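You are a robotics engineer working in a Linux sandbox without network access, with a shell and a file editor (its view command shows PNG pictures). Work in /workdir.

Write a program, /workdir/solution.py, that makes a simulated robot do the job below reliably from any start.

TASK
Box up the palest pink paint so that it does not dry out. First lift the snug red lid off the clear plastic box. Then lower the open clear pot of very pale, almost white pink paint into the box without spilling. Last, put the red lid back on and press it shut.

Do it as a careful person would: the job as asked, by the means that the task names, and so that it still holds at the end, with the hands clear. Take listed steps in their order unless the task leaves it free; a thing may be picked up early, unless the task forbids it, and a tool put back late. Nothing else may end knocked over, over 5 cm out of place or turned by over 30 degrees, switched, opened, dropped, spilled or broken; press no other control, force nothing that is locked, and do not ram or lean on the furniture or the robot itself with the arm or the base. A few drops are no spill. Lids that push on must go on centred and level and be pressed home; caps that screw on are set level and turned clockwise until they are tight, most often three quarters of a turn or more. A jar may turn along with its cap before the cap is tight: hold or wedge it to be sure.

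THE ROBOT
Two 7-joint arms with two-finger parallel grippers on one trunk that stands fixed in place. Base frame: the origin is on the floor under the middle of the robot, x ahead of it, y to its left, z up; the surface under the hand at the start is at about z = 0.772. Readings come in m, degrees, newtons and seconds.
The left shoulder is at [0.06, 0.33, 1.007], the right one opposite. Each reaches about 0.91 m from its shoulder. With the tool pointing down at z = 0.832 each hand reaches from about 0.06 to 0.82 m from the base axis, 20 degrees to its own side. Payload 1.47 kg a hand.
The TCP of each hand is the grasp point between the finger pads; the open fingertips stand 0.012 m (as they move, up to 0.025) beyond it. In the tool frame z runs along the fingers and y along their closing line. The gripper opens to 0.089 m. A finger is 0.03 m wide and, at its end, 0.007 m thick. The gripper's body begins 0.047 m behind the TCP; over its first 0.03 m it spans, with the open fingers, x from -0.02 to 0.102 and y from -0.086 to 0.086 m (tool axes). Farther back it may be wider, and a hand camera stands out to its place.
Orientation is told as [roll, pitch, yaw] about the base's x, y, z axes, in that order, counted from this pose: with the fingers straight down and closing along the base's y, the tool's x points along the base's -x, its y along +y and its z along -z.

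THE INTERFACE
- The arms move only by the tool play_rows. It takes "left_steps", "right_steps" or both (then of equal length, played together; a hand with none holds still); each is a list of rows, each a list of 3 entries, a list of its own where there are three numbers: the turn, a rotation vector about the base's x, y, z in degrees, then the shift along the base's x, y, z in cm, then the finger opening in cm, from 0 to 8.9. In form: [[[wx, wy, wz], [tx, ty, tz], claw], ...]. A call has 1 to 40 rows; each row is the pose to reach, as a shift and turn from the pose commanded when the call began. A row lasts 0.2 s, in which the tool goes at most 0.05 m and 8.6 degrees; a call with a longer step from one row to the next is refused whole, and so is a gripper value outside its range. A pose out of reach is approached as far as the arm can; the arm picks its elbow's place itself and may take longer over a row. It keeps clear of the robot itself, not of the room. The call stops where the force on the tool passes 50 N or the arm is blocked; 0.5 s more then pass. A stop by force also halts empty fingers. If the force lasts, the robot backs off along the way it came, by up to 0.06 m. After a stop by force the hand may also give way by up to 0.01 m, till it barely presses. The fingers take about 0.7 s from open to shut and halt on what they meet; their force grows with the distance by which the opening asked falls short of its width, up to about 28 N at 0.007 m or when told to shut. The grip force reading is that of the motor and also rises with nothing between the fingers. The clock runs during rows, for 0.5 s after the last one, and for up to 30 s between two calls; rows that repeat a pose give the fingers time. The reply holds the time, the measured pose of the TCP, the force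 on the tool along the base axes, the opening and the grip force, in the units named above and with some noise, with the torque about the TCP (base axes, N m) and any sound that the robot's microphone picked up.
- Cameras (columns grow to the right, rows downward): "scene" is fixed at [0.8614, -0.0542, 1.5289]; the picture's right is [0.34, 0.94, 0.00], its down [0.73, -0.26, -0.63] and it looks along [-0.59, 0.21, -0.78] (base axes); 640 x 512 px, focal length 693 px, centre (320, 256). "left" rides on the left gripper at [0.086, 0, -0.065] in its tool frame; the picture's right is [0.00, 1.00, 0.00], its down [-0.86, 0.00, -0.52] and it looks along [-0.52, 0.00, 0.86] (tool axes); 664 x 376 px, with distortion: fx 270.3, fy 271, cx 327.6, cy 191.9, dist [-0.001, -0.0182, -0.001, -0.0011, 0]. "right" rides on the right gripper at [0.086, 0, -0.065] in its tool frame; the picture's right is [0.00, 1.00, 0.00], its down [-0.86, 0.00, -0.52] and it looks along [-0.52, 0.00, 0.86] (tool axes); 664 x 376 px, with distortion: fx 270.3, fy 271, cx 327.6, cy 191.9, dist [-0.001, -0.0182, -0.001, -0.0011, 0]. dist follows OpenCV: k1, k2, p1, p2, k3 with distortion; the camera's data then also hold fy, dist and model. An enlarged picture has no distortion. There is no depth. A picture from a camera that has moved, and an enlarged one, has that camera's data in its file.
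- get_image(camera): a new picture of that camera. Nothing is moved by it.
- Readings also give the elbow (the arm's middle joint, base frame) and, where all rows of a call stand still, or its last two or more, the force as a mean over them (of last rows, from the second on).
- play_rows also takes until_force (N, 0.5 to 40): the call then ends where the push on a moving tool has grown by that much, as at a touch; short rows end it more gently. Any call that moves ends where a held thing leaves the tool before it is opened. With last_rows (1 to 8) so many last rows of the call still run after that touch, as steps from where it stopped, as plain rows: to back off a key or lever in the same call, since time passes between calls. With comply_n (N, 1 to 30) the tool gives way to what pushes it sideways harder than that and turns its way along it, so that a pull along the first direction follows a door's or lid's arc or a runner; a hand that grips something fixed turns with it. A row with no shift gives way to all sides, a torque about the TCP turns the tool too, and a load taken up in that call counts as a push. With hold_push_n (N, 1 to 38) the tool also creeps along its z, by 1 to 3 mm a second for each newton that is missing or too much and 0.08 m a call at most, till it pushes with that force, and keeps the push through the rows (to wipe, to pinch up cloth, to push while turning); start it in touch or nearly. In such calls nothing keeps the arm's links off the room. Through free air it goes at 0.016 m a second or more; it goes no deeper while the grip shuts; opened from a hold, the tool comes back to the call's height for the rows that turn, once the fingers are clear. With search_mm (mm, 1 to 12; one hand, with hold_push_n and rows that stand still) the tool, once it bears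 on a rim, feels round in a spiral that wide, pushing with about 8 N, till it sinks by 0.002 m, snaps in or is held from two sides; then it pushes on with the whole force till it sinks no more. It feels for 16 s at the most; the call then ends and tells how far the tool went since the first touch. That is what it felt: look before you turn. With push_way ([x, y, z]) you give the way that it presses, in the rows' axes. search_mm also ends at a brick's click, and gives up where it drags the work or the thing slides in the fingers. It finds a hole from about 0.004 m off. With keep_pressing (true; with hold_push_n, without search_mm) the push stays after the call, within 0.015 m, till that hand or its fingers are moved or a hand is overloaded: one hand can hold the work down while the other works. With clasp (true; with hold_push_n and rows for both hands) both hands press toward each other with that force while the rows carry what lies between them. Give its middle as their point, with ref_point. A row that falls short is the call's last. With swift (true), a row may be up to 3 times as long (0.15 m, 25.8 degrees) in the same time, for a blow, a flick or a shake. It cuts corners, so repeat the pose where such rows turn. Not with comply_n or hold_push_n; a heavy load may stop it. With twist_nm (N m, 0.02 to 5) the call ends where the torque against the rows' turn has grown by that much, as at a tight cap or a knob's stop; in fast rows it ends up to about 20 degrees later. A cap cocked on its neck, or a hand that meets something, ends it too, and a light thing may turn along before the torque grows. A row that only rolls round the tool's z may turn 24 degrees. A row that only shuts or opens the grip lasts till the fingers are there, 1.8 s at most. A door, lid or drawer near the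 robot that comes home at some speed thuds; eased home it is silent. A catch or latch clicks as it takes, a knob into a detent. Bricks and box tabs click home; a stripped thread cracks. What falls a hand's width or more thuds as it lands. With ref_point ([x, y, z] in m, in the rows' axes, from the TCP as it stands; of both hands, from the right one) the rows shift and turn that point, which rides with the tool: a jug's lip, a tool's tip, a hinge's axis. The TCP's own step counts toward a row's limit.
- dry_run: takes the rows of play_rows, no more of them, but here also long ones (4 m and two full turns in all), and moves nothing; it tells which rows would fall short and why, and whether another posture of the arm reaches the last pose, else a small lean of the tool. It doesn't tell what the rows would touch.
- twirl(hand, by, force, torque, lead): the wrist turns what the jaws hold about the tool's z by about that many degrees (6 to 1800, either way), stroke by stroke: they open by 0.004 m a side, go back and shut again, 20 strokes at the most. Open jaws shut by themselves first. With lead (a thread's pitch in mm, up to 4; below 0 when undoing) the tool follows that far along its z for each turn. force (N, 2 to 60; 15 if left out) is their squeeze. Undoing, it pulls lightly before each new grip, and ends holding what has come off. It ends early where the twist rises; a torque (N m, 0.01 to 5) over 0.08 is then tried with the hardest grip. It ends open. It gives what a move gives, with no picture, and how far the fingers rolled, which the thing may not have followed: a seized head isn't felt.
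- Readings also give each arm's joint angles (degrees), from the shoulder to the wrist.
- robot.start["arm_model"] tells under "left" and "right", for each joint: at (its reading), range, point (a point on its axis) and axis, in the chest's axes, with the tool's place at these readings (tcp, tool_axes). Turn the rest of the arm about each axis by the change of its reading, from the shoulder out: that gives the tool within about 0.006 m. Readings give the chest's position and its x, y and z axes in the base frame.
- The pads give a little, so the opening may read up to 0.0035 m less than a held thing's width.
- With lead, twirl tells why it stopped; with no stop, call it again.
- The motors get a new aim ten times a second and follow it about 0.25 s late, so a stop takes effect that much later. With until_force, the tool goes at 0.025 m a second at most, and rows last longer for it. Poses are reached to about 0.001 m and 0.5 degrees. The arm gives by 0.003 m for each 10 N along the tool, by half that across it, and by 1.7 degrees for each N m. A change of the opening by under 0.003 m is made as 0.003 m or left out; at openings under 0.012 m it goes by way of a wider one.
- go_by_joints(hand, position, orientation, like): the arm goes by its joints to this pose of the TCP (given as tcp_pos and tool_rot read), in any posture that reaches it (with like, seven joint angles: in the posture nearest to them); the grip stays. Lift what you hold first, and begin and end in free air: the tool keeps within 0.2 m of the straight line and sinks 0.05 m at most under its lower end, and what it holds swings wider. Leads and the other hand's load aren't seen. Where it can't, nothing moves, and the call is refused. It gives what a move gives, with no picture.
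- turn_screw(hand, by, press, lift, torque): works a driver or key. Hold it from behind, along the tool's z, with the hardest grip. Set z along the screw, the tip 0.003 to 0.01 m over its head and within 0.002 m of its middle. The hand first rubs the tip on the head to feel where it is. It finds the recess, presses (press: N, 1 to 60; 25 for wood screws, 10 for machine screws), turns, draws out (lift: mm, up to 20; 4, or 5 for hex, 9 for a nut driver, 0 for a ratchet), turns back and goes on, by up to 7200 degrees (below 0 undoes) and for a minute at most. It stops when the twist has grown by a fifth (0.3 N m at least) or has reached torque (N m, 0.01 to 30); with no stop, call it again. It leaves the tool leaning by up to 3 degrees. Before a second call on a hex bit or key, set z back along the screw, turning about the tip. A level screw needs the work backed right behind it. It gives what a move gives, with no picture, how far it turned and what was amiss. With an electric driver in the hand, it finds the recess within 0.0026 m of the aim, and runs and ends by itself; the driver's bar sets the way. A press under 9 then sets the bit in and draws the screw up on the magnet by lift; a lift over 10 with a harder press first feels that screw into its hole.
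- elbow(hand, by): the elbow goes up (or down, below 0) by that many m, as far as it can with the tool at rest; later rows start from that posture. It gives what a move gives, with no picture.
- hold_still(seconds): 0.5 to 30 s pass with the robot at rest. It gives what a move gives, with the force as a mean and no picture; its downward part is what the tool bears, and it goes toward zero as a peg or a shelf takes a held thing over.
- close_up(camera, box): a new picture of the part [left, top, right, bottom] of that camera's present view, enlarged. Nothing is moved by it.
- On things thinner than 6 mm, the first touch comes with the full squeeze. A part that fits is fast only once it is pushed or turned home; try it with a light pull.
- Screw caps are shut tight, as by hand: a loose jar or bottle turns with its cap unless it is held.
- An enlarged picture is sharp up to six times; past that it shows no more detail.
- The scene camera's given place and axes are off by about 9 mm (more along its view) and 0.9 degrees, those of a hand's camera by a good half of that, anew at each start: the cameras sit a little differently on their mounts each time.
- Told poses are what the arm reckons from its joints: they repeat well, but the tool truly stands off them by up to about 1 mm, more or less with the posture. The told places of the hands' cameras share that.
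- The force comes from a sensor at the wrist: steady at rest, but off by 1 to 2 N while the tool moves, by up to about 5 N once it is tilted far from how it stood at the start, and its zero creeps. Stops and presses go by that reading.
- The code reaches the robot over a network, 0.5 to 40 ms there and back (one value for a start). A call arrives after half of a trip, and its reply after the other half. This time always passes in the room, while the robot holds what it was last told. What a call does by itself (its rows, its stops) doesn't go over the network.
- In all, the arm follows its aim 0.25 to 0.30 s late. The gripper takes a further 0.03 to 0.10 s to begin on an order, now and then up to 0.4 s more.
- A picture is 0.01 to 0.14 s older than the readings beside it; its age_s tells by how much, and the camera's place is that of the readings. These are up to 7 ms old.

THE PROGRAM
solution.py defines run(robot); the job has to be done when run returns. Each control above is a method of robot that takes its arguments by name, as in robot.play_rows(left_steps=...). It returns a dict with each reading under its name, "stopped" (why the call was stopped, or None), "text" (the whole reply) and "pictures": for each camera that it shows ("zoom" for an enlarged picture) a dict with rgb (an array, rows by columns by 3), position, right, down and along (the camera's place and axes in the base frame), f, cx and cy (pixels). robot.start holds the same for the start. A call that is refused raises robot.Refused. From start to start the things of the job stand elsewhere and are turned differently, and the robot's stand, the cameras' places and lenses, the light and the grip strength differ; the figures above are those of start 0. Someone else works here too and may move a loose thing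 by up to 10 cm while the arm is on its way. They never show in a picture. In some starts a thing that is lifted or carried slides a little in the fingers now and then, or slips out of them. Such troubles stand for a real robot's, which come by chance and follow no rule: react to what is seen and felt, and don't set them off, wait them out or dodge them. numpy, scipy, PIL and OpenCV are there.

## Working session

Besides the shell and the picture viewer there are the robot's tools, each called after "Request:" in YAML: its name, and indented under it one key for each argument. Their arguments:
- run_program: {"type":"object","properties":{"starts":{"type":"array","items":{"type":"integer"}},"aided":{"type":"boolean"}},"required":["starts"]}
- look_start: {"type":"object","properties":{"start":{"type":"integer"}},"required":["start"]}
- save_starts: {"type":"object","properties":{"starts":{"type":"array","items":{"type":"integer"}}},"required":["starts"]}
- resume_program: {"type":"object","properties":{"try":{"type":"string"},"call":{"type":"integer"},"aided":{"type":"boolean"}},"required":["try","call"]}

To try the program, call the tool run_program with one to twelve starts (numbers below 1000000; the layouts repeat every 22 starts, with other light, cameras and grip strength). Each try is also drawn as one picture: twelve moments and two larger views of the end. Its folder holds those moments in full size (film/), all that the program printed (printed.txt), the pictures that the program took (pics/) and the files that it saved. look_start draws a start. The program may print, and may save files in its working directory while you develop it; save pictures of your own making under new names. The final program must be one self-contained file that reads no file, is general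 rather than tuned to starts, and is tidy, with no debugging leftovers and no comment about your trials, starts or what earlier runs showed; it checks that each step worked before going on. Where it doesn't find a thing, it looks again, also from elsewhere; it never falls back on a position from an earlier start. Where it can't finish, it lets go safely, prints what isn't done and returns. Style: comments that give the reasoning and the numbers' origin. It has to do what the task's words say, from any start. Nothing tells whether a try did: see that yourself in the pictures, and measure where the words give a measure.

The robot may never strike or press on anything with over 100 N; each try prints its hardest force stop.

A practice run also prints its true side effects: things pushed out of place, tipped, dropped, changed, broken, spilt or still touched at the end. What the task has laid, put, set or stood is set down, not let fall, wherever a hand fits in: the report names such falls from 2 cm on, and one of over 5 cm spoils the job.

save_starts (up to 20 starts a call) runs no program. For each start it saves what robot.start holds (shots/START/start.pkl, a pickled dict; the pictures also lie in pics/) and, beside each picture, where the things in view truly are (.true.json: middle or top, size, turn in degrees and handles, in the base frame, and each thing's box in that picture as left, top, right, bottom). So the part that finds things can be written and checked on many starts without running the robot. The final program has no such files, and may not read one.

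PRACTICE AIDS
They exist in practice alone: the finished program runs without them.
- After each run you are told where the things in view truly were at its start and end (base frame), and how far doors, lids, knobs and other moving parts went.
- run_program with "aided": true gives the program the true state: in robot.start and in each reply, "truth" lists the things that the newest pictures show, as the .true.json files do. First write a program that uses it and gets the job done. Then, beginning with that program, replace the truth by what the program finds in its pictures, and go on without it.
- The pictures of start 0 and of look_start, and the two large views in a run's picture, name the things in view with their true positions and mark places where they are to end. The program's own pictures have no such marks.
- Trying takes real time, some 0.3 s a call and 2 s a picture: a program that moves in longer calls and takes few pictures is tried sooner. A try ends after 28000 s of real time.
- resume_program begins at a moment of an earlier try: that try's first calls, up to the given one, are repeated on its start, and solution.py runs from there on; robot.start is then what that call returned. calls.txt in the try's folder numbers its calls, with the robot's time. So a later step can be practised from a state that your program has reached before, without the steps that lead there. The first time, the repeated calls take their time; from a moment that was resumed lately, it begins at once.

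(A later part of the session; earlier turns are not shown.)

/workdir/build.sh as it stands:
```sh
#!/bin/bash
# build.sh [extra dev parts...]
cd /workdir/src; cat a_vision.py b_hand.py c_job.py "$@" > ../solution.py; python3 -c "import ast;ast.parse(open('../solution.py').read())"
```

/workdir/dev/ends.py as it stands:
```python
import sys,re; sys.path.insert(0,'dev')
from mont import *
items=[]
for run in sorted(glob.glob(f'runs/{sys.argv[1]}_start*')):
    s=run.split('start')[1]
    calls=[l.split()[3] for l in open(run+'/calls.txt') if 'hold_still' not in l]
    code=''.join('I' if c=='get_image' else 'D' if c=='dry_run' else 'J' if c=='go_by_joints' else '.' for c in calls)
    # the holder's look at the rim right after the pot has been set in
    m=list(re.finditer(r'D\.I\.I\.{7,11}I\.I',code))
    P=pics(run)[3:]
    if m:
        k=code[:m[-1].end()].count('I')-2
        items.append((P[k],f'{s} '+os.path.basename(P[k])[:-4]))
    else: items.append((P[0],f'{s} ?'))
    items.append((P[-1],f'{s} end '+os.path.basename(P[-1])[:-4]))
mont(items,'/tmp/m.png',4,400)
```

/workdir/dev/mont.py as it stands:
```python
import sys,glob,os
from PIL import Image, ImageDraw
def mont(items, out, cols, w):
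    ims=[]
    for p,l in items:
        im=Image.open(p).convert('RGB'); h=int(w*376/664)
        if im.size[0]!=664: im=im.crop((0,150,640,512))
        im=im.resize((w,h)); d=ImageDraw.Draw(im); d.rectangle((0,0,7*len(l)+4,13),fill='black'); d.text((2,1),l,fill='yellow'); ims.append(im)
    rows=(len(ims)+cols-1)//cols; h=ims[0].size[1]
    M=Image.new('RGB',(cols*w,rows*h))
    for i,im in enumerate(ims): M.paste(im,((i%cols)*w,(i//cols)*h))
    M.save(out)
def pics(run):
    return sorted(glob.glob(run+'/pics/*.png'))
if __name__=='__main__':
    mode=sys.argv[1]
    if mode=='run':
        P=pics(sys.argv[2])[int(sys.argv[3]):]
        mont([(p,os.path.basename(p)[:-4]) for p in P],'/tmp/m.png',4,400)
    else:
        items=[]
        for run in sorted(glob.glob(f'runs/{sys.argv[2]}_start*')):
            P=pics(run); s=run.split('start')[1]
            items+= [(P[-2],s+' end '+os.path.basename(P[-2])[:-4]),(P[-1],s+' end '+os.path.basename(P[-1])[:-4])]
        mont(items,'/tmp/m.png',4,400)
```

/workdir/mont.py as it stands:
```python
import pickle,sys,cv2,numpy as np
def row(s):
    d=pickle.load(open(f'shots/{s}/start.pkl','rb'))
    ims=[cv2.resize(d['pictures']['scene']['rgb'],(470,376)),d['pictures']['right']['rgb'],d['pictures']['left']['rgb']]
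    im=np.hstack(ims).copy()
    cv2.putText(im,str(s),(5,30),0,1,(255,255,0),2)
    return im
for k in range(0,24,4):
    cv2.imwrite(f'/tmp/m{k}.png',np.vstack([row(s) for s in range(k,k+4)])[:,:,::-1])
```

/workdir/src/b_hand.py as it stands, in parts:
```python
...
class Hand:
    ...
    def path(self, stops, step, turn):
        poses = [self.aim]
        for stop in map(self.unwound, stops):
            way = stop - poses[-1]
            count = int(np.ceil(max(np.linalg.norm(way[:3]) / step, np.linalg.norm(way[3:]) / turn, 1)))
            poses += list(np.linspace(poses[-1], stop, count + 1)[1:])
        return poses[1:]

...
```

View /tmp/m.png

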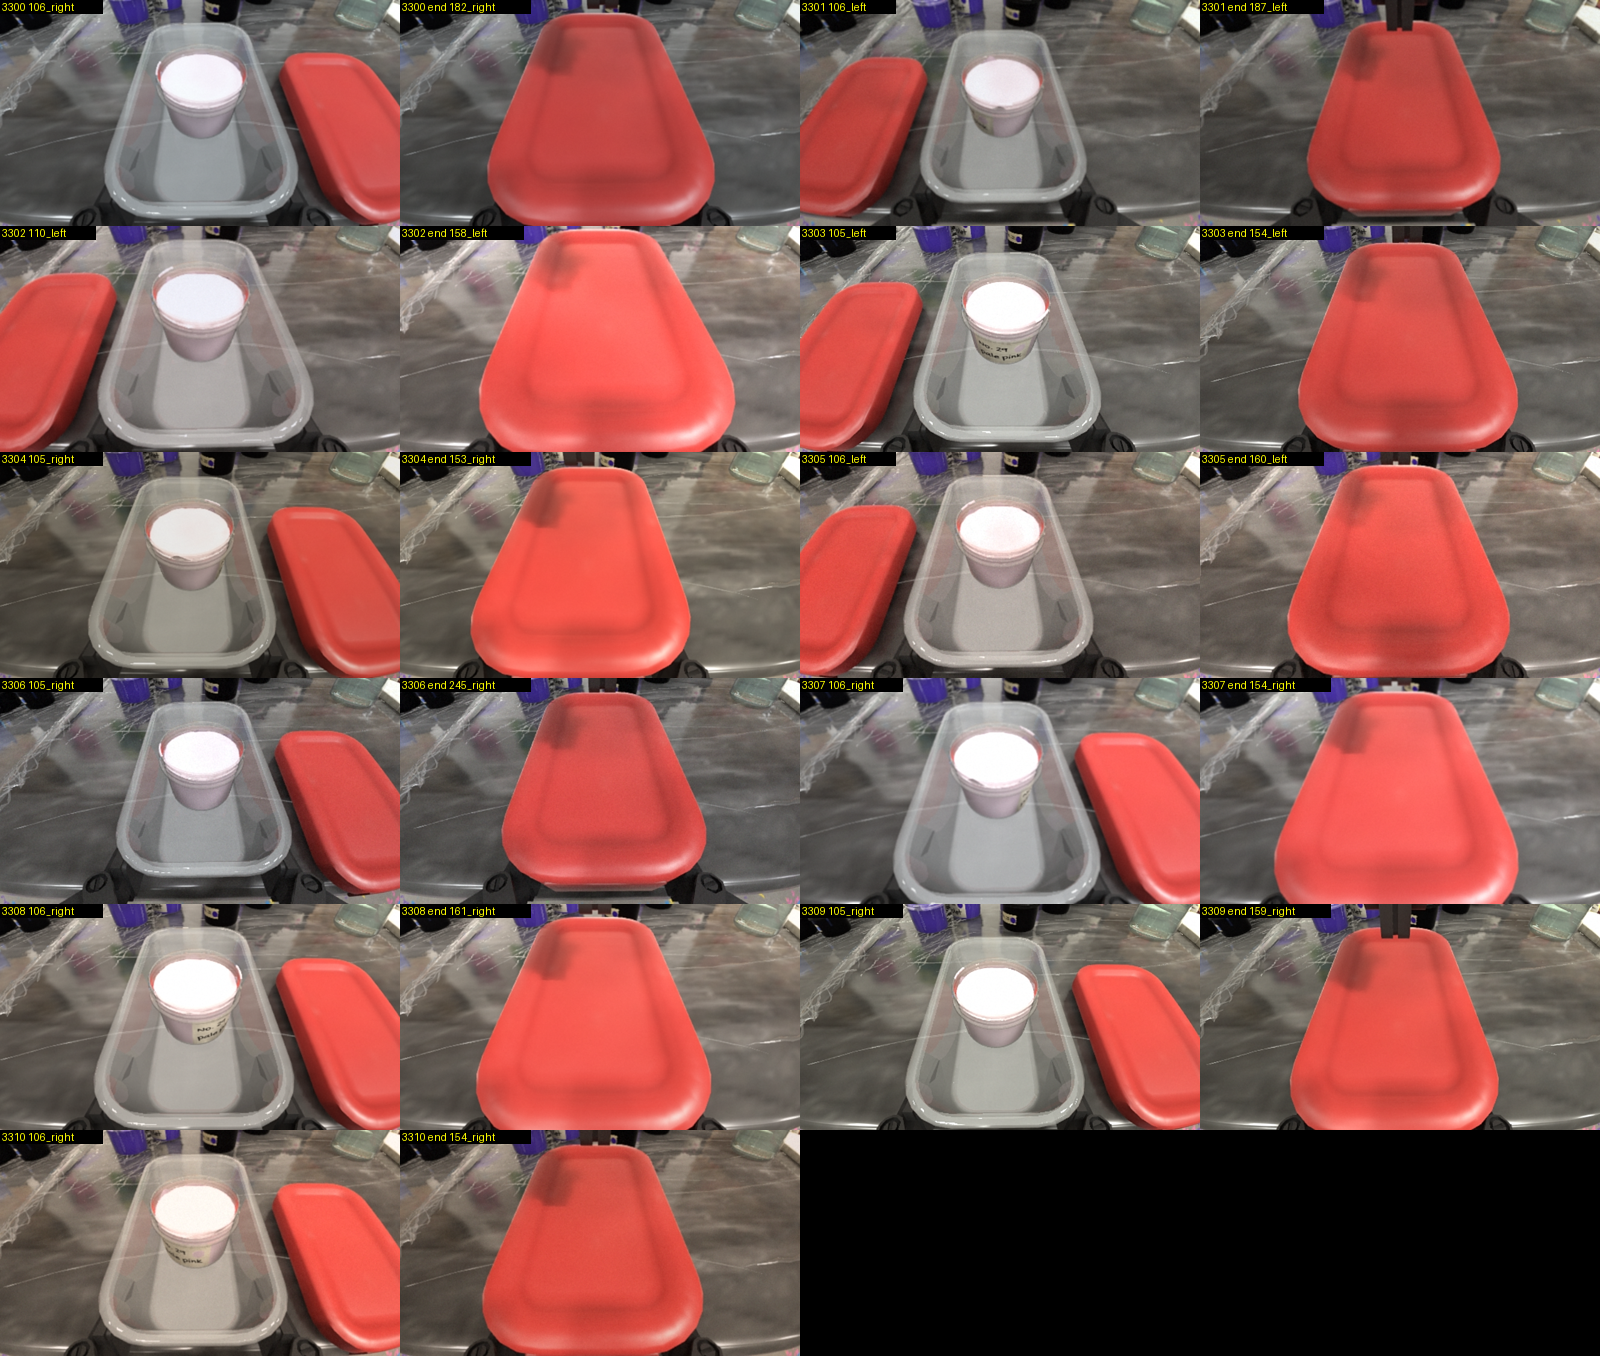

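```bash
cd /workdir && python3 - <<'E'
import sys; sys.path.insert(0,'dev')
from mont import *
items=[]
def sel(s,lo,hi):
    for p in pics('runs/058_start%d'%s):
        n=int(os.path.basename(p).split('_')[0])
        if lo<=n<=hi: items.append((p,'%d %s'%(s,os.path.basename(p)[:-4])))
sel(3300,110,131); sel(3301,110,131); sel(3306,122,228)
print(len(items)); mont(items,'/tmp/m.png',5,340)
E
```

```text
32
```

View /tmp/m.png

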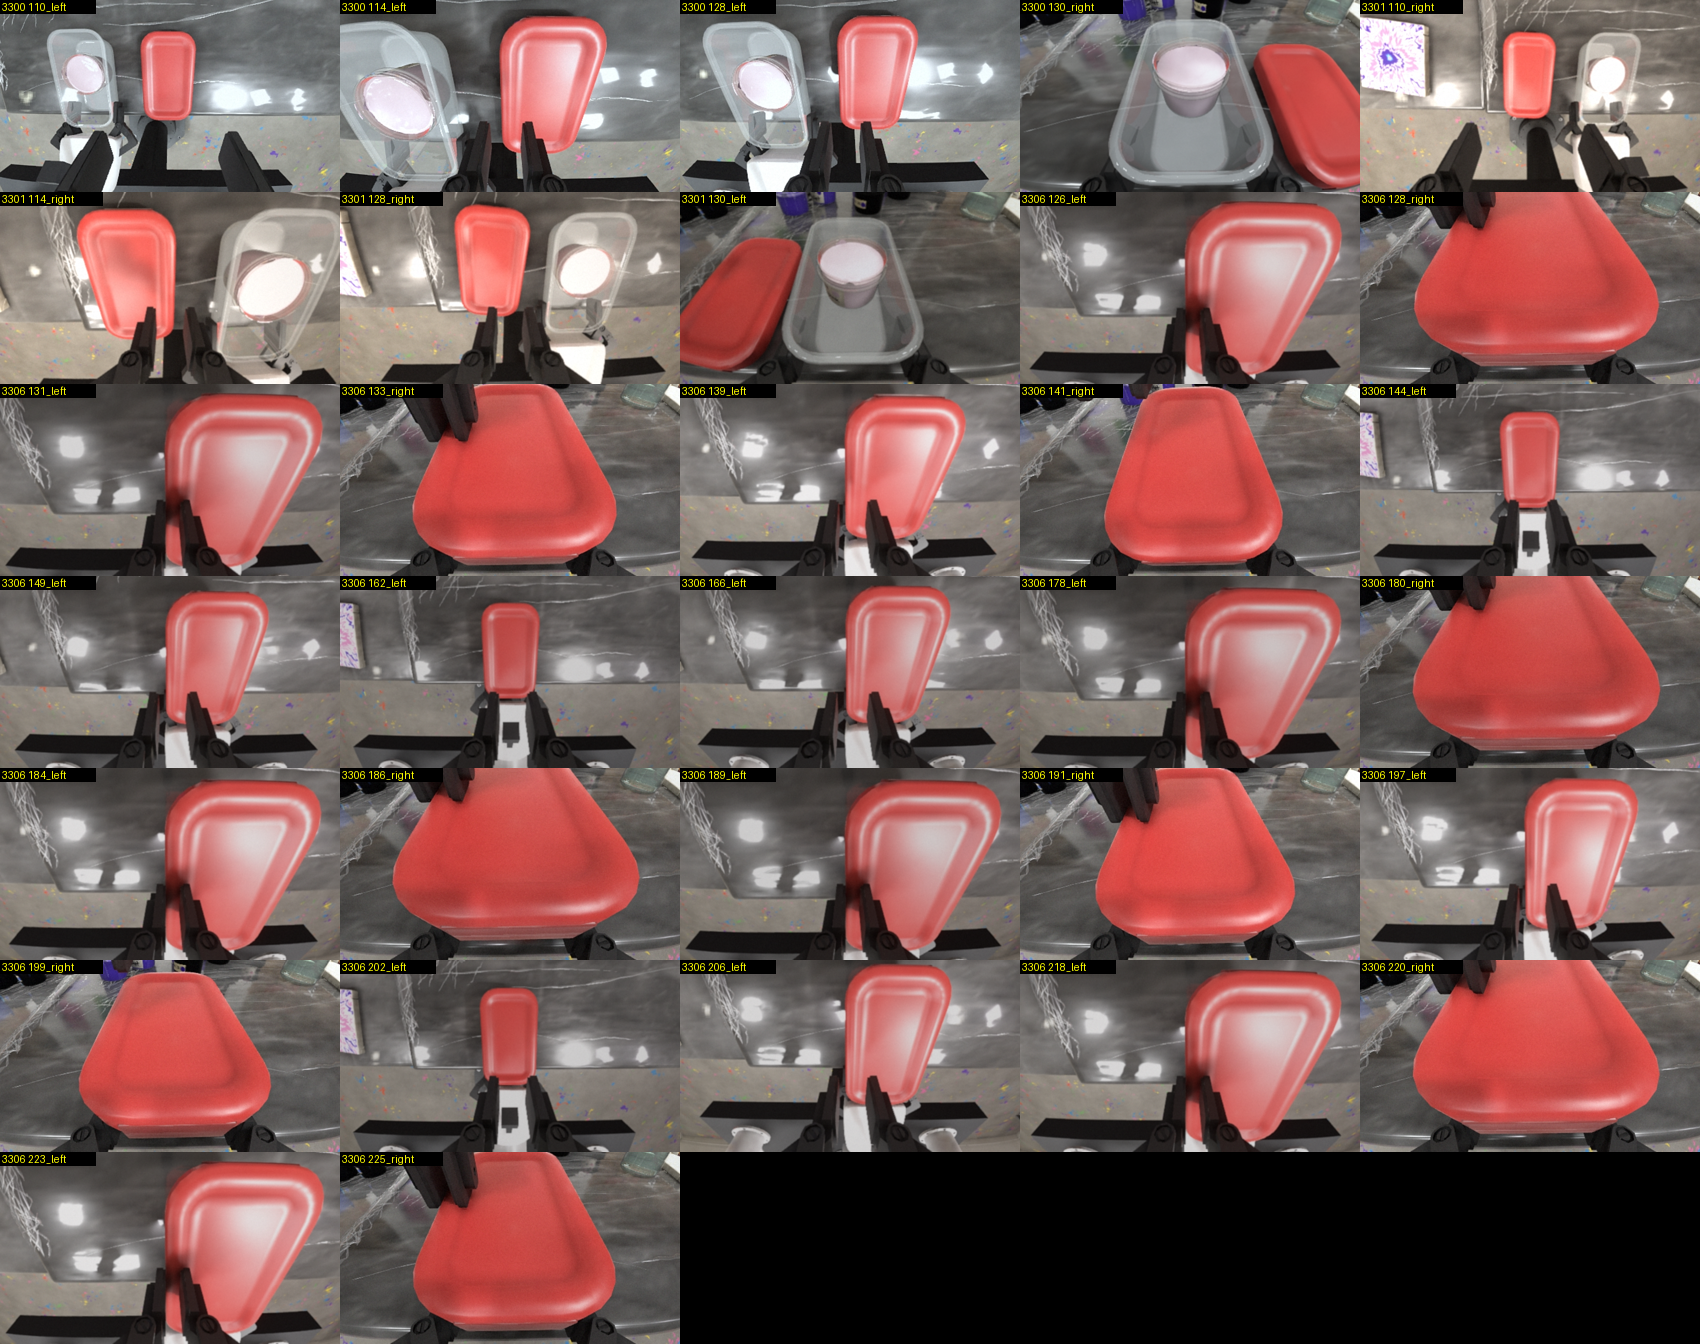

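Request:
run_program:
  starts: [3311,3312,3313,3314,3315,3316,3317,3318,3319,3320,3321]
  aided: false

```text
start 3311: the program ran to its end; ended at 176 s after 139 calls; force stops 0; side effects: none; picture: runs/059_start3311/film.png
truly, at the start (base frame, m): odds box middle [0.48, 0.0, 0.802], turned 0.0 degrees; pot of pale pink paint middle [0.517, 0.15, 0.799], turned 34.0 degrees; lid middle [0.48, 0.0, 0.831], turned 0.0 degrees; finished canvas middle [0.52, 0.43, 0.756], turned -99.0 degrees; pot of violet paint middle [0.721, 0.119, 0.799], turned -139.0 degrees
truly, at the end (base frame, m): odds box middle [0.481, -0.001, 0.802], turned 0.0 degrees; lid middle [0.481, -0.001, 0.831], turned 0.0 degrees; finished canvas middle [0.52, 0.43, 0.756], turned -99.0 degrees; pot of cobalt paint middle [0.681, 0.436, 0.775], turned -131.0 degrees; pot of cobalt paint middle [0.767, 0.351, 0.775], turned -141.0 degrees; pot of violet paint middle [0.727, -0.045, 0.799], turned -143.0 degrees; pot of cobalt paint middle [0.763, 0.437, 0.775], turned -109.0 degrees; pot of violet paint middle [0.721, 0.119, 0.799], turned -139.0 degrees; cup of sky blue paint middle [0.749, 0.533, 0.775], turned -126.0 degrees; pot of violet paint middle [0.781, 0.062, 0.855], turned -121.0 degrees; pot lid middle [0.781, 0.061, 0.822], turned -125.0 degrees; pot of violet paint middle [0.781, 0.061, 0.799], turned -125.0 degrees; sheet of paper middle [0.5, 0.69, 0.748], its own corners [[0.421, 0.791, 0.748], [0.432, 0.581, 0.749], [0.58, 0.589, 0.748], [0.569, 0.799, 0.748]], 100% lying open
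Done: the pot is in the box and the lid is shut.

start 3312: the program ran to its end; ended at 178 s after 137 calls; force stops 0; side effects: none; picture: runs/059_start3312/film.png
truly, at the start (base frame, m): odds box middle [0.58, 0.0, 0.802], turned 0.0 degrees; pot of pale pink paint middle [0.713, 0.162, 0.799], turned -23.0 degrees; lid middle [0.58, 0.0, 0.831], turned 0.0 degrees
truly, at the end (base frame, m): odds box middle [0.58, -0.001, 0.802], turned 0.0 degrees; lid middle [0.58, -0.001, 0.831], turned 0.0 degrees; finished canvas middle [0.62, 0.43, 0.756], turned -99.0 degrees; pot of violet paint middle [0.827, -0.045, 0.799], turned -143.0 degrees; pot of violet paint middle [0.821, 0.119, 0.799], turned -139.0 degrees; pot of cobalt paint middle [0.781, 0.436, 0.775], turned -131.0 degrees; pot of violet paint middle [0.881, 0.062, 0.855], turned -121.0 degrees; pot lid middle [0.881, 0.061, 0.822], turned -125.0 degrees; pot of violet paint middle [0.881, 0.061, 0.799], turned -125.0 degrees
Done: the pot is in the box and the lid is shut.

start 3313: the program ran to its end; ended at 231 s after 185 calls; force stops 0; side effects: none; picture: runs/059_start3313/film.png
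truly, at the start (base frame, m): odds box middle [0.53, -0.05, 0.802], turned 0.0 degrees; pot of pale pink paint middle [0.561, 0.062, 0.799], turned -92.0 degrees; lid middle [0.53, -0.05, 0.831], turned 0.0 degrees; finished canvas middle [0.57, 0.38, 0.756], turned -99.0 degrees; rinse jar middle [0.76, -0.345, 0.822], turned -90.0 degrees; pot of violet paint middle [0.771, 0.069, 0.799], turned -139.0 degrees
truly, at the end (base frame, m): odds box middle [0.53, -0.051, 0.802], turned 0.0 degrees; lid middle [0.53, -0.051, 0.831], turned 0.0 degrees; finished canvas middle [0.57, 0.38, 0.756], turned -99.0 degrees; pot of cobalt paint middle [0.731, 0.386, 0.775], turned -131.0 degrees; pot of violet paint middle [0.777, -0.095, 0.799], turned -143.0 degrees; pot of violet paint middle [0.771, 0.069, 0.799], turned -139.0 degrees; sheet of paper middle [0.55, 0.64, 0.748], its own corners [[0.471, 0.741, 0.748], [0.482, 0.531, 0.749], [0.63, 0.539, 0.748], [0.619, 0.749, 0.748]], 100% lying open; pot of cobalt paint middle [0.813, 0.387, 0.775], turned -109.0 degrees; cup of sky blue paint middle [0.799, 0.483, 0.775], turned -126.0 degrees; pot of cobalt paint middle [0.817, 0.301, 0.775], turned -141.0 degrees; pot of violet paint middle [0.831, 0.012, 0.855], turned -121.0 degrees; pot lid middle [0.831, 0.011, 0.822], turned -125.0 degrees; pot of violet paint middle [0.831, 0.011, 0.799], turned -125.0 degrees
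Done: the pot is in the box and the lid is shut.

start 3314: the program ran to its end; ended at 315 s after 297 calls; force stops 0; side effects: none; picture: runs/059_start3314/film.png
truly, at the start (base frame, m): odds box middle [0.53, 0.05, 0.802], turned 0.0 degrees; pot of pale pink paint middle [0.635, -0.057, 0.799], turned 77.0 degrees; lid middle [0.53, 0.05, 0.831], turned 0.0 degrees; finished canvas middle [0.57, 0.48, 0.756], turned -99.0 degrees; pot of violet paint middle [0.771, 0.169, 0.799], turned -139.0 degrees
truly, at the end (base frame, m): odds box middle [0.529, 0.05, 0.802], turned 0.0 degrees; lid middle [0.529, 0.05, 0.831], turned 0.0 degrees; rinse jar middle [0.76, -0.245, 0.822], turned -90.0 degrees; pot of violet paint middle [0.777, 0.005, 0.799], turned -143.0 degrees; canvas middle [0.785, -0.4, 0.78], turned -88.0 degrees; pot of violet paint middle [0.771, 0.169, 0.799], turned -139.0 degrees; pot of violet paint middle [0.831, 0.112, 0.855], turned -121.0 degrees; pot lid middle [0.831, 0.111, 0.822], turned -125.0 degrees; pot of violet paint middle [0.831, 0.111, 0.799], turned -125.0 degrees; canvas middle [0.785, -0.58, 0.78], turned -93.0 degrees
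Done: the pot is in the box and the lid is shut.

start 3315: the program ran to its end; ended at 177 s after 134 calls; force stops 0; side effects: none; picture: runs/059_start3315/film.png
truly, at the start (base frame, m): odds box middle [0.48, 0.0, 0.802], turned 0.0 degrees; pot of pale pink paint middle [0.507, 0.123, 0.799], turned 113.0 degrees; lid middle [0.48, 0.0, 0.831], turned 0.0 degrees; pot of violet paint middle [0.721, 0.119, 0.799], turned -139.0 degrees; finished canvas middle [0.52, 0.43, 0.756], turned -99.0 degrees; pot of violet paint middle [0.781, 0.062, 0.855], turned -121.0 degrees
truly, at the end (base frame, m): odds box middle [0.48, 0.0, 0.802], turned 0.0 degrees; lid middle [0.48, 0.0, 0.831], turned 0.0 degrees; finished canvas middle [0.52, 0.43, 0.756], turned -99.0 degrees; pot of cobalt paint middle [0.681, 0.436, 0.775], turned -131.0 degrees; pot of cobalt paint middle [0.767, 0.351, 0.775], turned -141.0 degrees; pot of violet paint middle [0.727, -0.045, 0.799], turned -143.0 degrees; pot of cobalt paint middle [0.763, 0.437, 0.775], turned -109.0 degrees; pot of violet paint middle [0.721, 0.119, 0.799], turned -139.0 degrees; cup of sky blue paint middle [0.749, 0.533, 0.775], turned -126.0 degrees; pot of violet paint middle [0.781, 0.062, 0.855], turned -121.0 degrees; pot lid middle [0.781, 0.061, 0.822], turned -125.0 degrees; pot of violet paint middle [0.781, 0.061, 0.799], turned -125.0 degrees; sheet of paper middle [0.5, 0.69, 0.748], its own corners [[0.421, 0.791, 0.748], [0.432, 0.581, 0.749], [0.58, 0.589, 0.748], [0.569, 0.799, 0.748]], 100% lying open
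Done: the pot is in the box and the lid is shut.

start 3316: the program ran to its end; ended at 178 s after 135 calls; force stops 0; side effects: none; picture: runs/059_start3316/film.png
truly, at the start (base frame, m): odds box middle [0.53, -0.05, 0.802], turned 0.0 degrees; pot of pale pink paint middle [0.669, 0.058, 0.799], turned 93.0 degrees; lid middle [0.53, -0.05, 0.831], turned 0.0 degrees
truly, at the end (base frame, m): odds box middle [0.53, -0.05, 0.802], turned 0.0 degrees; lid middle [0.53, -0.05, 0.831], turned 0.0 degrees; finished canvas middle [0.57, 0.38, 0.756], turned -99.0 degrees; pot of cobalt paint middle [0.731, 0.386, 0.775], turned -131.0 degrees; pot of violet paint middle [0.777, -0.095, 0.799], turned -143.0 degrees; pot of violet paint middle [0.771, 0.069, 0.799], turned -139.0 degrees; sheet of paper middle [0.55, 0.64, 0.748], its own corners [[0.471, 0.741, 0.748], [0.482, 0.531, 0.749], [0.63, 0.539, 0.748], [0.619, 0.749, 0.748]], 100% lying open; pot of cobalt paint middle [0.813, 0.387, 0.775], turned -109.0 degrees; cup of sky blue paint middle [0.799, 0.483, 0.775], turned -126.0 degrees; pot of cobalt paint middle [0.817, 0.301, 0.775], turned -141.0 degrees; pot of violet paint middle [0.831, 0.012, 0.855], turned -121.0 degrees; pot lid middle [0.831, 0.011, 0.822], turned -125.0 degrees; pot of violet paint middle [0.831, 0.011, 0.799], turned -125.0 degrees
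Done: the pot is in the box and the lid is shut.

start 3317: the program ran to its end; ended at 183 s after 140 calls; force stops 0; side effects: none; picture: runs/059_start3317/film.png
truly, at the start (base frame, m): odds box middle [0.53, -0.05, 0.802], turned 0.0 degrees; pot of pale pink paint middle [0.651, 0.071, 0.799], turned -121.0 degrees; lid middle [0.53, -0.05, 0.831], turned 0.0 degrees
truly, at the end (base frame, m): odds box middle [0.531, -0.049, 0.802], turned -1.0 degrees; lid middle [0.531, -0.049, 0.831], turned -1.0 degrees; finished canvas middle [0.57, 0.38, 0.756], turned -99.0 degrees; pot of cobalt paint middle [0.731, 0.386, 0.775], turned -131.0 degrees; pot of violet paint middle [0.777, -0.095, 0.799], turned -143.0 degrees; pot of violet paint middle [0.771, 0.069, 0.799], turned -139.0 degrees; sheet of paper middle [0.55, 0.64, 0.748], its own corners [[0.471, 0.741, 0.748], [0.482, 0.531, 0.749], [0.63, 0.539, 0.748], [0.619, 0.749, 0.748]], 100% lying open; pot of cobalt paint middle [0.813, 0.387, 0.775], turned -109.0 degrees; cup of sky blue paint middle [0.799, 0.483, 0.775], turned -126.0 degrees; pot of cobalt paint middle [0.817, 0.301, 0.775], turned -141.0 degrees; pot of violet paint middle [0.831, 0.012, 0.855], turned -121.0 degrees; pot lid middle [0.831, 0.011, 0.822], turned -125.0 degrees; pot of violet paint middle [0.831, 0.011, 0.799], turned -125.0 degrees
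Done: the pot is in the box and the lid is shut.

start 3318: the program ran to its end; ended at 179 s after 141 calls; force stops 0; side effects: none; picture: runs/059_start3318/film.png
truly, at the start (base frame, m): odds box middle [0.48, 0.0, 0.802], turned 0.0 degrees; pot of pale pink paint middle [0.59, 0.168, 0.799], turned -154.0 degrees; lid middle [0.48, 0.0, 0.831], turned 0.0 degrees
truly, at the end (base frame, m): odds box middle [0.481, 0.0, 0.802], turned 0.0 degrees; lid middle [0.481, 0.0, 0.831], turned 0.0 degrees; finished canvas middle [0.52, 0.43, 0.756], turned -99.0 degrees; pot of cobalt paint middle [0.681, 0.436, 0.775], turned -131.0 degrees; pot of cobalt paint middle [0.767, 0.351, 0.775], turned -141.0 degrees; pot of violet paint middle [0.727, -0.045, 0.799], turned -143.0 degrees; pot of cobalt paint middle [0.763, 0.437, 0.775], turned -109.0 degrees; pot of violet paint middle [0.721, 0.119, 0.799], turned -139.0 degrees; cup of sky blue paint middle [0.749, 0.533, 0.775], turned -126.0 degrees; pot of violet paint middle [0.781, 0.062, 0.855], turned -121.0 degrees; pot lid middle [0.781, 0.061, 0.822], turned -125.0 degrees; pot of violet paint middle [0.781, 0.061, 0.799], turned -125.0 degrees; sheet of paper middle [0.5, 0.69, 0.748], its own corners [[0.421, 0.791, 0.748], [0.432, 0.581, 0.749], [0.58, 0.589, 0.748], [0.569, 0.799, 0.748]], 100% lying open
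Done: the pot is in the box and the lid is shut.

start 3319: the program ran to its end; ended at 172 s after 136 calls; force stops 0; side effects: none; picture: runs/059_start3319/film.png
truly, at the start (base frame, m): odds box middle [0.53, 0.0, 0.802], turned 0.0 degrees; pot of pale pink paint middle [0.648, 0.149, 0.799], turned 69.0 degrees; lid middle [0.53, 0.0, 0.831], turned 0.0 degrees; rinse jar middle [0.76, -0.295, 0.822], turned -90.0 degrees; pot of violet paint middle [0.777, -0.045, 0.799], turned -143.0 degrees
truly, at the end (base frame, m): odds box middle [0.531, 0.0, 0.802], turned 0.0 degrees; lid middle [0.531, 0.0, 0.831], turned 0.0 degrees; finished canvas middle [0.57, 0.43, 0.756], turned -99.0 degrees; pot of cobalt paint middle [0.731, 0.436, 0.775], turned -131.0 degrees; pot of violet paint middle [0.777, -0.045, 0.799], turned -143.0 degrees; pot of violet paint middle [0.771, 0.119, 0.799], turned -139.0 degrees; pot of cobalt paint middle [0.817, 0.351, 0.775], turned -141.0 degrees; pot of cobalt paint middle [0.813, 0.437, 0.775], turned -109.0 degrees; pot of violet paint middle [0.831, 0.062, 0.855], turned -121.0 degrees; pot lid middle [0.831, 0.061, 0.822], turned -125.0 degrees; pot of violet paint middle [0.831, 0.061, 0.799], turned -125.0 degrees; cup of sky blue paint middle [0.799, 0.533, 0.775], turned -126.0 degrees; sheet of paper middle [0.55, 0.69, 0.748], its own corners [[0.471, 0.791, 0.748], [0.482, 0.581, 0.749], [0.63, 0.589, 0.748], [0.619, 0.799, 0.748]], 100% lying open
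Done: the pot is in the box and the lid is shut.

start 3320: the program ran to its end; ended at 301 s after 283 calls; force stops 0; side effects: none; picture: runs/059_start3320/film.png
truly, at the start (base frame, m): odds box middle [0.58, 0.05, 0.802], turned 0.0 degrees; pot of pale pink paint middle [0.723, -0.071, 0.799], turned -159.0 degrees; lid middle [0.58, 0.05, 0.831], turned 0.0 degrees
truly, at the end (base frame, m): odds box middle [0.58, 0.049, 0.802], turned 0.0 degrees; lid middle [0.58, 0.049, 0.831], turned 0.0 degrees; pot of violet paint middle [0.827, 0.005, 0.799], turned -143.0 degrees; pot of violet paint middle [0.821, 0.169, 0.799], turned -139.0 degrees; rinse jar middle [0.81, -0.245, 0.822], turned -90.0 degrees; pot of violet paint middle [0.881, 0.112, 0.855], turned -121.0 degrees; canvas middle [0.835, -0.4, 0.78], turned -88.0 degrees; pot lid middle [0.881, 0.111, 0.822], turned -125.0 degrees; pot of violet paint middle [0.881, 0.111, 0.799], turned -125.0 degrees
Done: the pot is in the box and the lid is shut.

start 3321: the program ran to its end; ended at 177 s after 140 calls; force stops 0; side effects: none; picture: runs/059_start3321/film.png
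truly, at the start (base frame, m): odds box middle [0.53, -0.05, 0.802], turned 0.0 degrees; pot of pale pink paint middle [0.596, 0.081, 0.799], turned -16.0 degrees; lid middle [0.53, -0.05, 0.831], turned 0.0 degrees
truly, at the end (base frame, m): odds box middle [0.531, -0.05, 0.802], turned 0.0 degrees; pot of pale pink paint middle [0.542, -0.051, 0.803], turned -16.0 degrees; lid middle [0.531, -0.05, 0.831], turned -1.0 degrees; finished canvas middle [0.57, 0.38, 0.756], turned -99.0 degrees; pot of cobalt paint middle [0.731, 0.386, 0.775], turned -131.0 degrees; pot of violet paint middle [0.777, -0.095, 0.799], turned -143.0 degrees; pot of violet paint middle [0.771, 0.069, 0.799], turned -139.0 degrees; sheet of paper middle [0.55, 0.64, 0.748], its own corners [[0.471, 0.741, 0.748], [0.482, 0.531, 0.749], [0.63, 0.539, 0.748], [0.619, 0.749, 0.748]], 100% lying open; pot of cobalt paint middle [0.813, 0.387, 0.775], turned -109.0 degrees; cup of sky blue paint middle [0.799, 0.483, 0.775], turned -126.0 degrees; pot of cobalt paint middle [0.817, 0.301, 0.775], turned -141.0 degrees; pot of violet paint middle [0.831, 0.012, 0.855], turned -121.0 degrees; pot lid middle [0.831, 0.011, 0.822], turned -125.0 degrees; pot of violet paint middle [0.831, 0.011, 0.799], turned -125.0 degrees
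Done: the pot is in the box and the lid is shut.
```

```bash
cd /workdir && python3 dev/ends.py 059 && python3 - <<'E'
import glob
for run in sorted(glob.glob('runs/059_start*')):
    calls=[l.split()[3] for l in open(run+'/calls.txt') if 'hold_still' not in l]
    print(run[-4:],''.join('I' if c=='get_image' else 'D' if c=='dry_run' else 'J' if c=='go_by_joints' else '.' for c in calls))
E
```

```text
3311 JJI.I.I.IJ.I.I.IJ.IJ.I.I..I.I.IID.I.................IID.I.I.......I.ID.I.........II.II.II...II.......II.J...
3312 JJI.I.I.IJ.I.I.IJ.IJ.I.I..I.I.IID.I.................IID.I.I........I.ID.I.........II.II...II.........II.J...
3313 JJI.I.I.IJ.I.I.IJ.IJ.I.I..I.I.IID.I.................IID.I.I.......I.ID.I...........II.I.ID.I...............ID.I.........II.II.II...II.......II.J...
3314 JJI.I.I.IJ.I.I.IJ.IJ.I.I..I.I.IID.I.................IID.I.I.......I.ID.I..........II.I.ID.I.........II.II.II...II.ID.I...........II.ID.I.........II.II.II...II.ID.I..........ID.I..........II.ID.I.........II.II.II...II........II.J...
3315 JJI.I.I.IJ.I.I.IJ.IJ.I.I..I.I.IID.I.................IID.I.I.......I.ID.I.........II.II...II.......II.J...
3316 JJI.I.I.IJ.I.I.IJ.IJ.I.I..I.I.IID.I.................IID.I.I........I.ID.I.........II.II...II.......II.J...
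3317 JJI.I.I.IJ.I.I.IJ.IJ.I.I..I.I.IID.I.................IID.I.I........I.ID.I.........II.II.II...II.......II.J...
3318 JJI.I.I.IJ.I.I.IJ.IJ.I.I..I.I.IID.I.................IID.I.I........I.ID.I.........II.II.II...II........II.J...
3319 JJI.I.I.IJ.I.I.IJ.IJ.I.I..I.I.IID.I.................IID.I.I........I.ID.I.........II.II...II........II.J...
3320 JJI.I.I.IJ.I.I.IJ.IJ.I.I..I.I.IID.I.................IIDD.I.I........I.ID.I.........II.II.II.II.II.II.II.II...II.ID.I..........ID.I.........II.II.II...II.ID.I..........ID.I..........ID.I.........II.II...II.......II.J...
3321 JJI.I.I.IJ.I.I.IJ.IJ.I.I..I.I.IID.I.................IID.I.I.......I.ID.I.........II.II.II...II........II.J...
```

View /tmp/m.png

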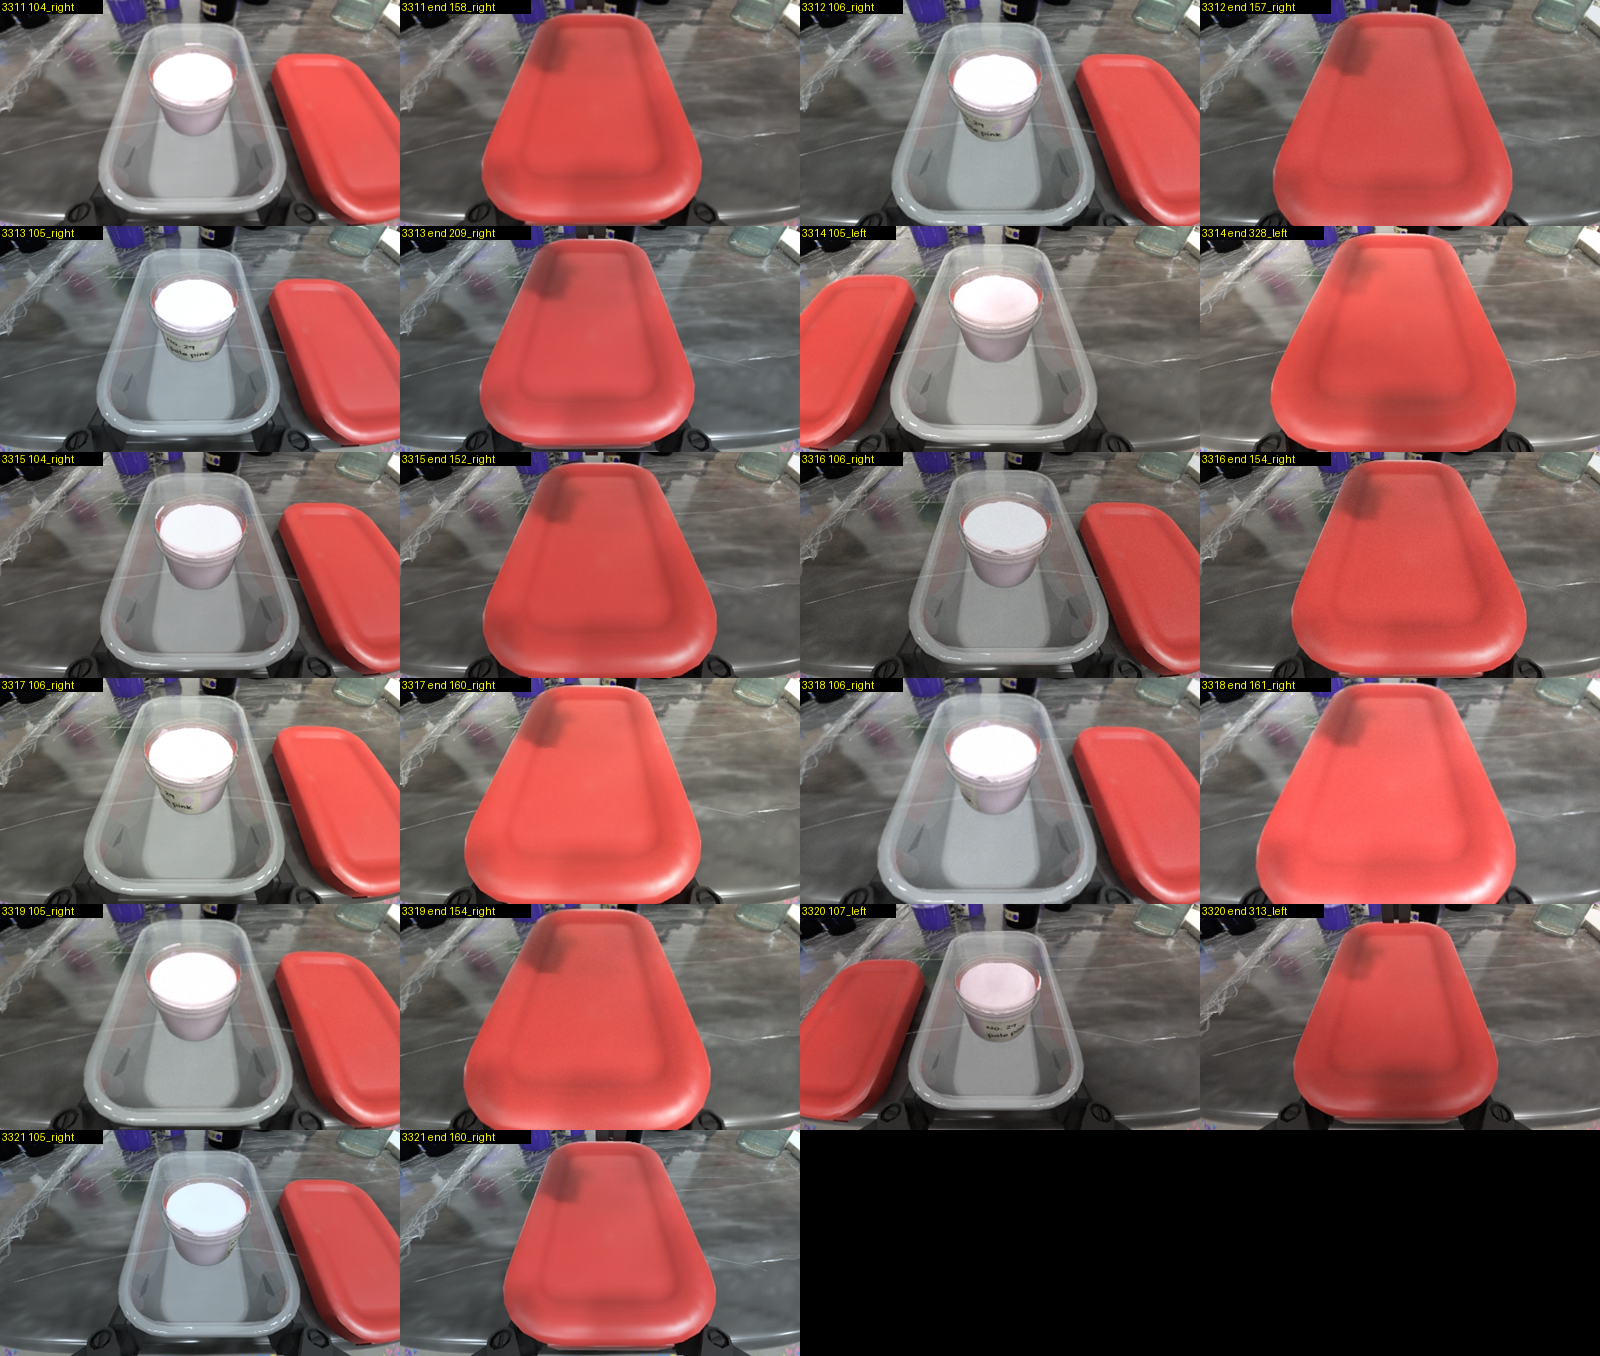

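```bash
cd /workdir && python3 - <<'E'
import sys; sys.path.insert(0,'dev')
from mont import *
items=[]
def sel(s,lo,hi,cam):
    for p in pics('runs/059_start%d'%s):
        n=int(os.path.basename(p).split('_')[0])
        if lo<=n<=hi and cam in p: items.append((p,'%d %s'%(s,os.path.basename(p)[:-4])))
sel(3313,120,190,'right'); sel(3314,120,320,'left'); sel(3320,120,305,'left')
print(len(items)); mont(items,'/tmp/m.png',6,280)
E
./build.sh z_dev.py
```

```text
36
```

View /tmp/m.png

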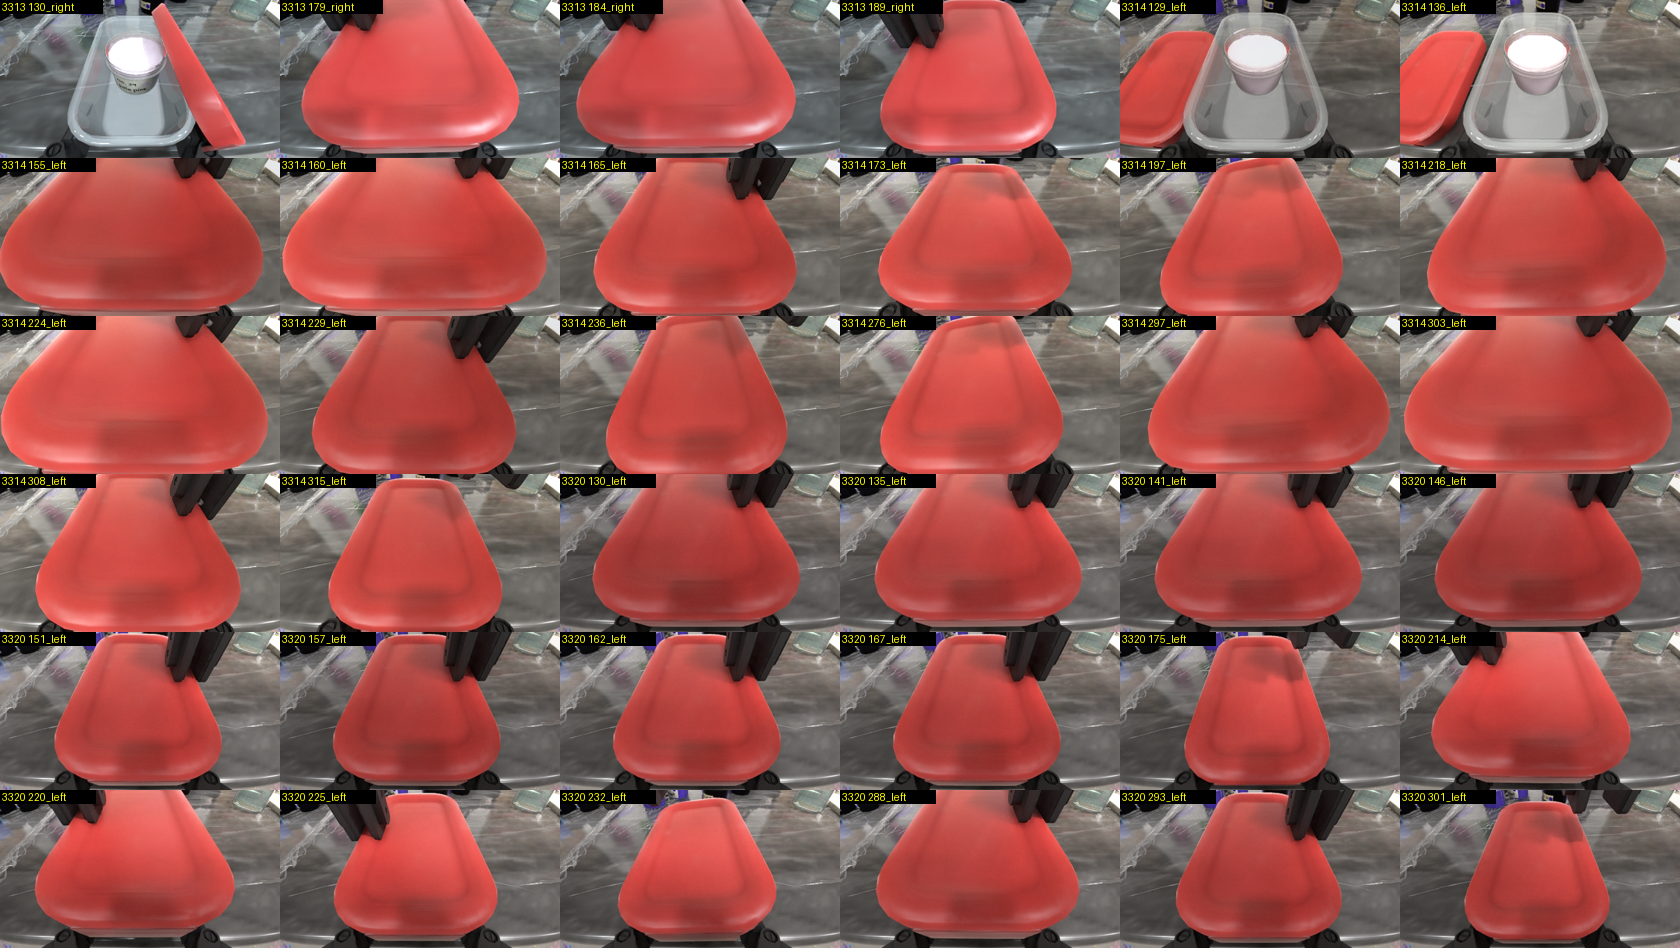

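Request:
run_program:
  starts: [3314,3320,3306]
  aided: true

```text
start 3314: the program ran to its end; ended at 180 s after 141 calls; force stops 0; side effects: none; picture: runs/060_start3314/film.png
truly, at the start (base frame, m): odds box middle [0.53, 0.05, 0.802], turned 0.0 degrees; pot of pale pink paint middle [0.635, -0.057, 0.799], turned 77.0 degrees; lid middle [0.53, 0.05, 0.831], turned 0.0 degrees; finished canvas middle [0.57, 0.48, 0.756], turned -99.0 degrees; pot of violet paint middle [0.771, 0.169, 0.799], turned -139.0 degrees
truly, at the end (base frame, m): odds box middle [0.53, 0.05, 0.802], turned 0.0 degrees; lid middle [0.53, 0.05, 0.831], turned 0.0 degrees; rinse jar middle [0.76, -0.245, 0.822], turned -90.0 degrees; pot of violet paint middle [0.777, 0.005, 0.799], turned -143.0 degrees; canvas middle [0.785, -0.4, 0.78], turned -88.0 degrees; pot of violet paint middle [0.771, 0.169, 0.799], turned -139.0 degrees; pot of violet paint middle [0.831, 0.112, 0.855], turned -121.0 degrees; pot lid middle [0.831, 0.111, 0.822], turned -125.0 degrees; pot of violet paint middle [0.831, 0.111, 0.799], turned -125.0 degrees; canvas middle [0.785, -0.58, 0.78], turned -93.0 degrees
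Done: the pot is in the box and the lid is shut.
t 180.0

start 3320: the program ran to its end; ended at 173 s after 136 calls; force stops 0; side effects: none; picture: runs/060_start3320/film.png
truly, at the start (base frame, m): odds box middle [0.58, 0.05, 0.802], turned 0.0 degrees; pot of pale pink paint middle [0.723, -0.071, 0.799], turned -159.0 degrees; lid middle [0.58, 0.05, 0.831], turned 0.0 degrees
truly, at the end (base frame, m): odds box middle [0.581, 0.049, 0.802], turned 1.0 degrees; lid middle [0.581, 0.049, 0.831], turned 1.0 degrees; pot of violet paint middle [0.827, 0.005, 0.799], turned -143.0 degrees; pot of violet paint middle [0.821, 0.169, 0.799], turned -139.0 degrees; rinse jar middle [0.81, -0.245, 0.822], turned -90.0 degrees; pot of violet paint middle [0.881, 0.112, 0.855], turned -121.0 degrees; canvas middle [0.835, -0.4, 0.78], turned -88.0 degrees; pot lid middle [0.881, 0.111, 0.822], turned -125.0 degrees; pot of violet paint middle [0.881, 0.111, 0.799], turned -125.0 degrees
Done: the pot is in the box and the lid is shut.
t 172.6

start 3306: the program ran to its end; ended at 176 s after 140 calls; force stops 0; side effects: none; picture: runs/060_start3306/film.png
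truly, at the start (base frame, m): odds box middle [0.48, -0.05, 0.802], turned 0.0 degrees; pot of pale pink paint middle [0.558, 0.06, 0.799], turned 139.0 degrees; lid middle [0.48, -0.05, 0.831], turned 0.0 degrees; finished canvas middle [0.52, 0.38, 0.756], turned -99.0 degrees; pot of violet paint middle [0.721, 0.069, 0.799], turned -139.0 degrees; pot of violet paint middle [0.781, 0.012, 0.855], turned -121.0 degrees; pot of cobalt paint middle [0.681, 0.386, 0.775], turned -131.0 degrees; pot lid middle [0.781, 0.011, 0.822], turned -125.0 degrees
truly, at the end (base frame, m): odds box middle [0.48, -0.05, 0.802], turned 0.0 degrees; lid middle [0.48, -0.05, 0.831], turned 0.0 degrees; finished canvas middle [0.52, 0.38, 0.756], turned -99.0 degrees; pot of cobalt paint middle [0.681, 0.386, 0.775], turned -131.0 degrees; pot of cobalt paint middle [0.763, 0.387, 0.775], turned -109.0 degrees; pot of cobalt paint middle [0.767, 0.302, 0.775], turned -141.0 degrees; pot of violet paint middle [0.727, -0.095, 0.799], turned -143.0 degrees; cup of sky blue paint middle [0.749, 0.483, 0.775], turned -126.0 degrees; pot of violet paint middle [0.721, 0.069, 0.799], turned -139.0 degrees; sheet of paper middle [0.5, 0.64, 0.748], its own corners [[0.421, 0.741, 0.748], [0.432, 0.531, 0.749], [0.579, 0.539, 0.748], [0.568, 0.749, 0.748]], 100% lying open; pot of violet paint middle [0.781, 0.012, 0.855], turned -121.0 degrees; cup of sky blue paint middle [0.808, 0.569, 0.831], turned -121.0 degrees; pot lid middle [0.781, 0.011, 0.822], turned -125.0 degrees; cup of sky blue paint middle [0.824, 0.473, 0.775], turned -124.0 degrees; pot of violet paint middle [0.781, 0.011, 0.799], turned -125.0 degrees; cup lid middle [0.808, 0.568, 0.801], turned 49.0 degrees
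Done: the pot is in the box and the lid is shut.
t 176.4
```

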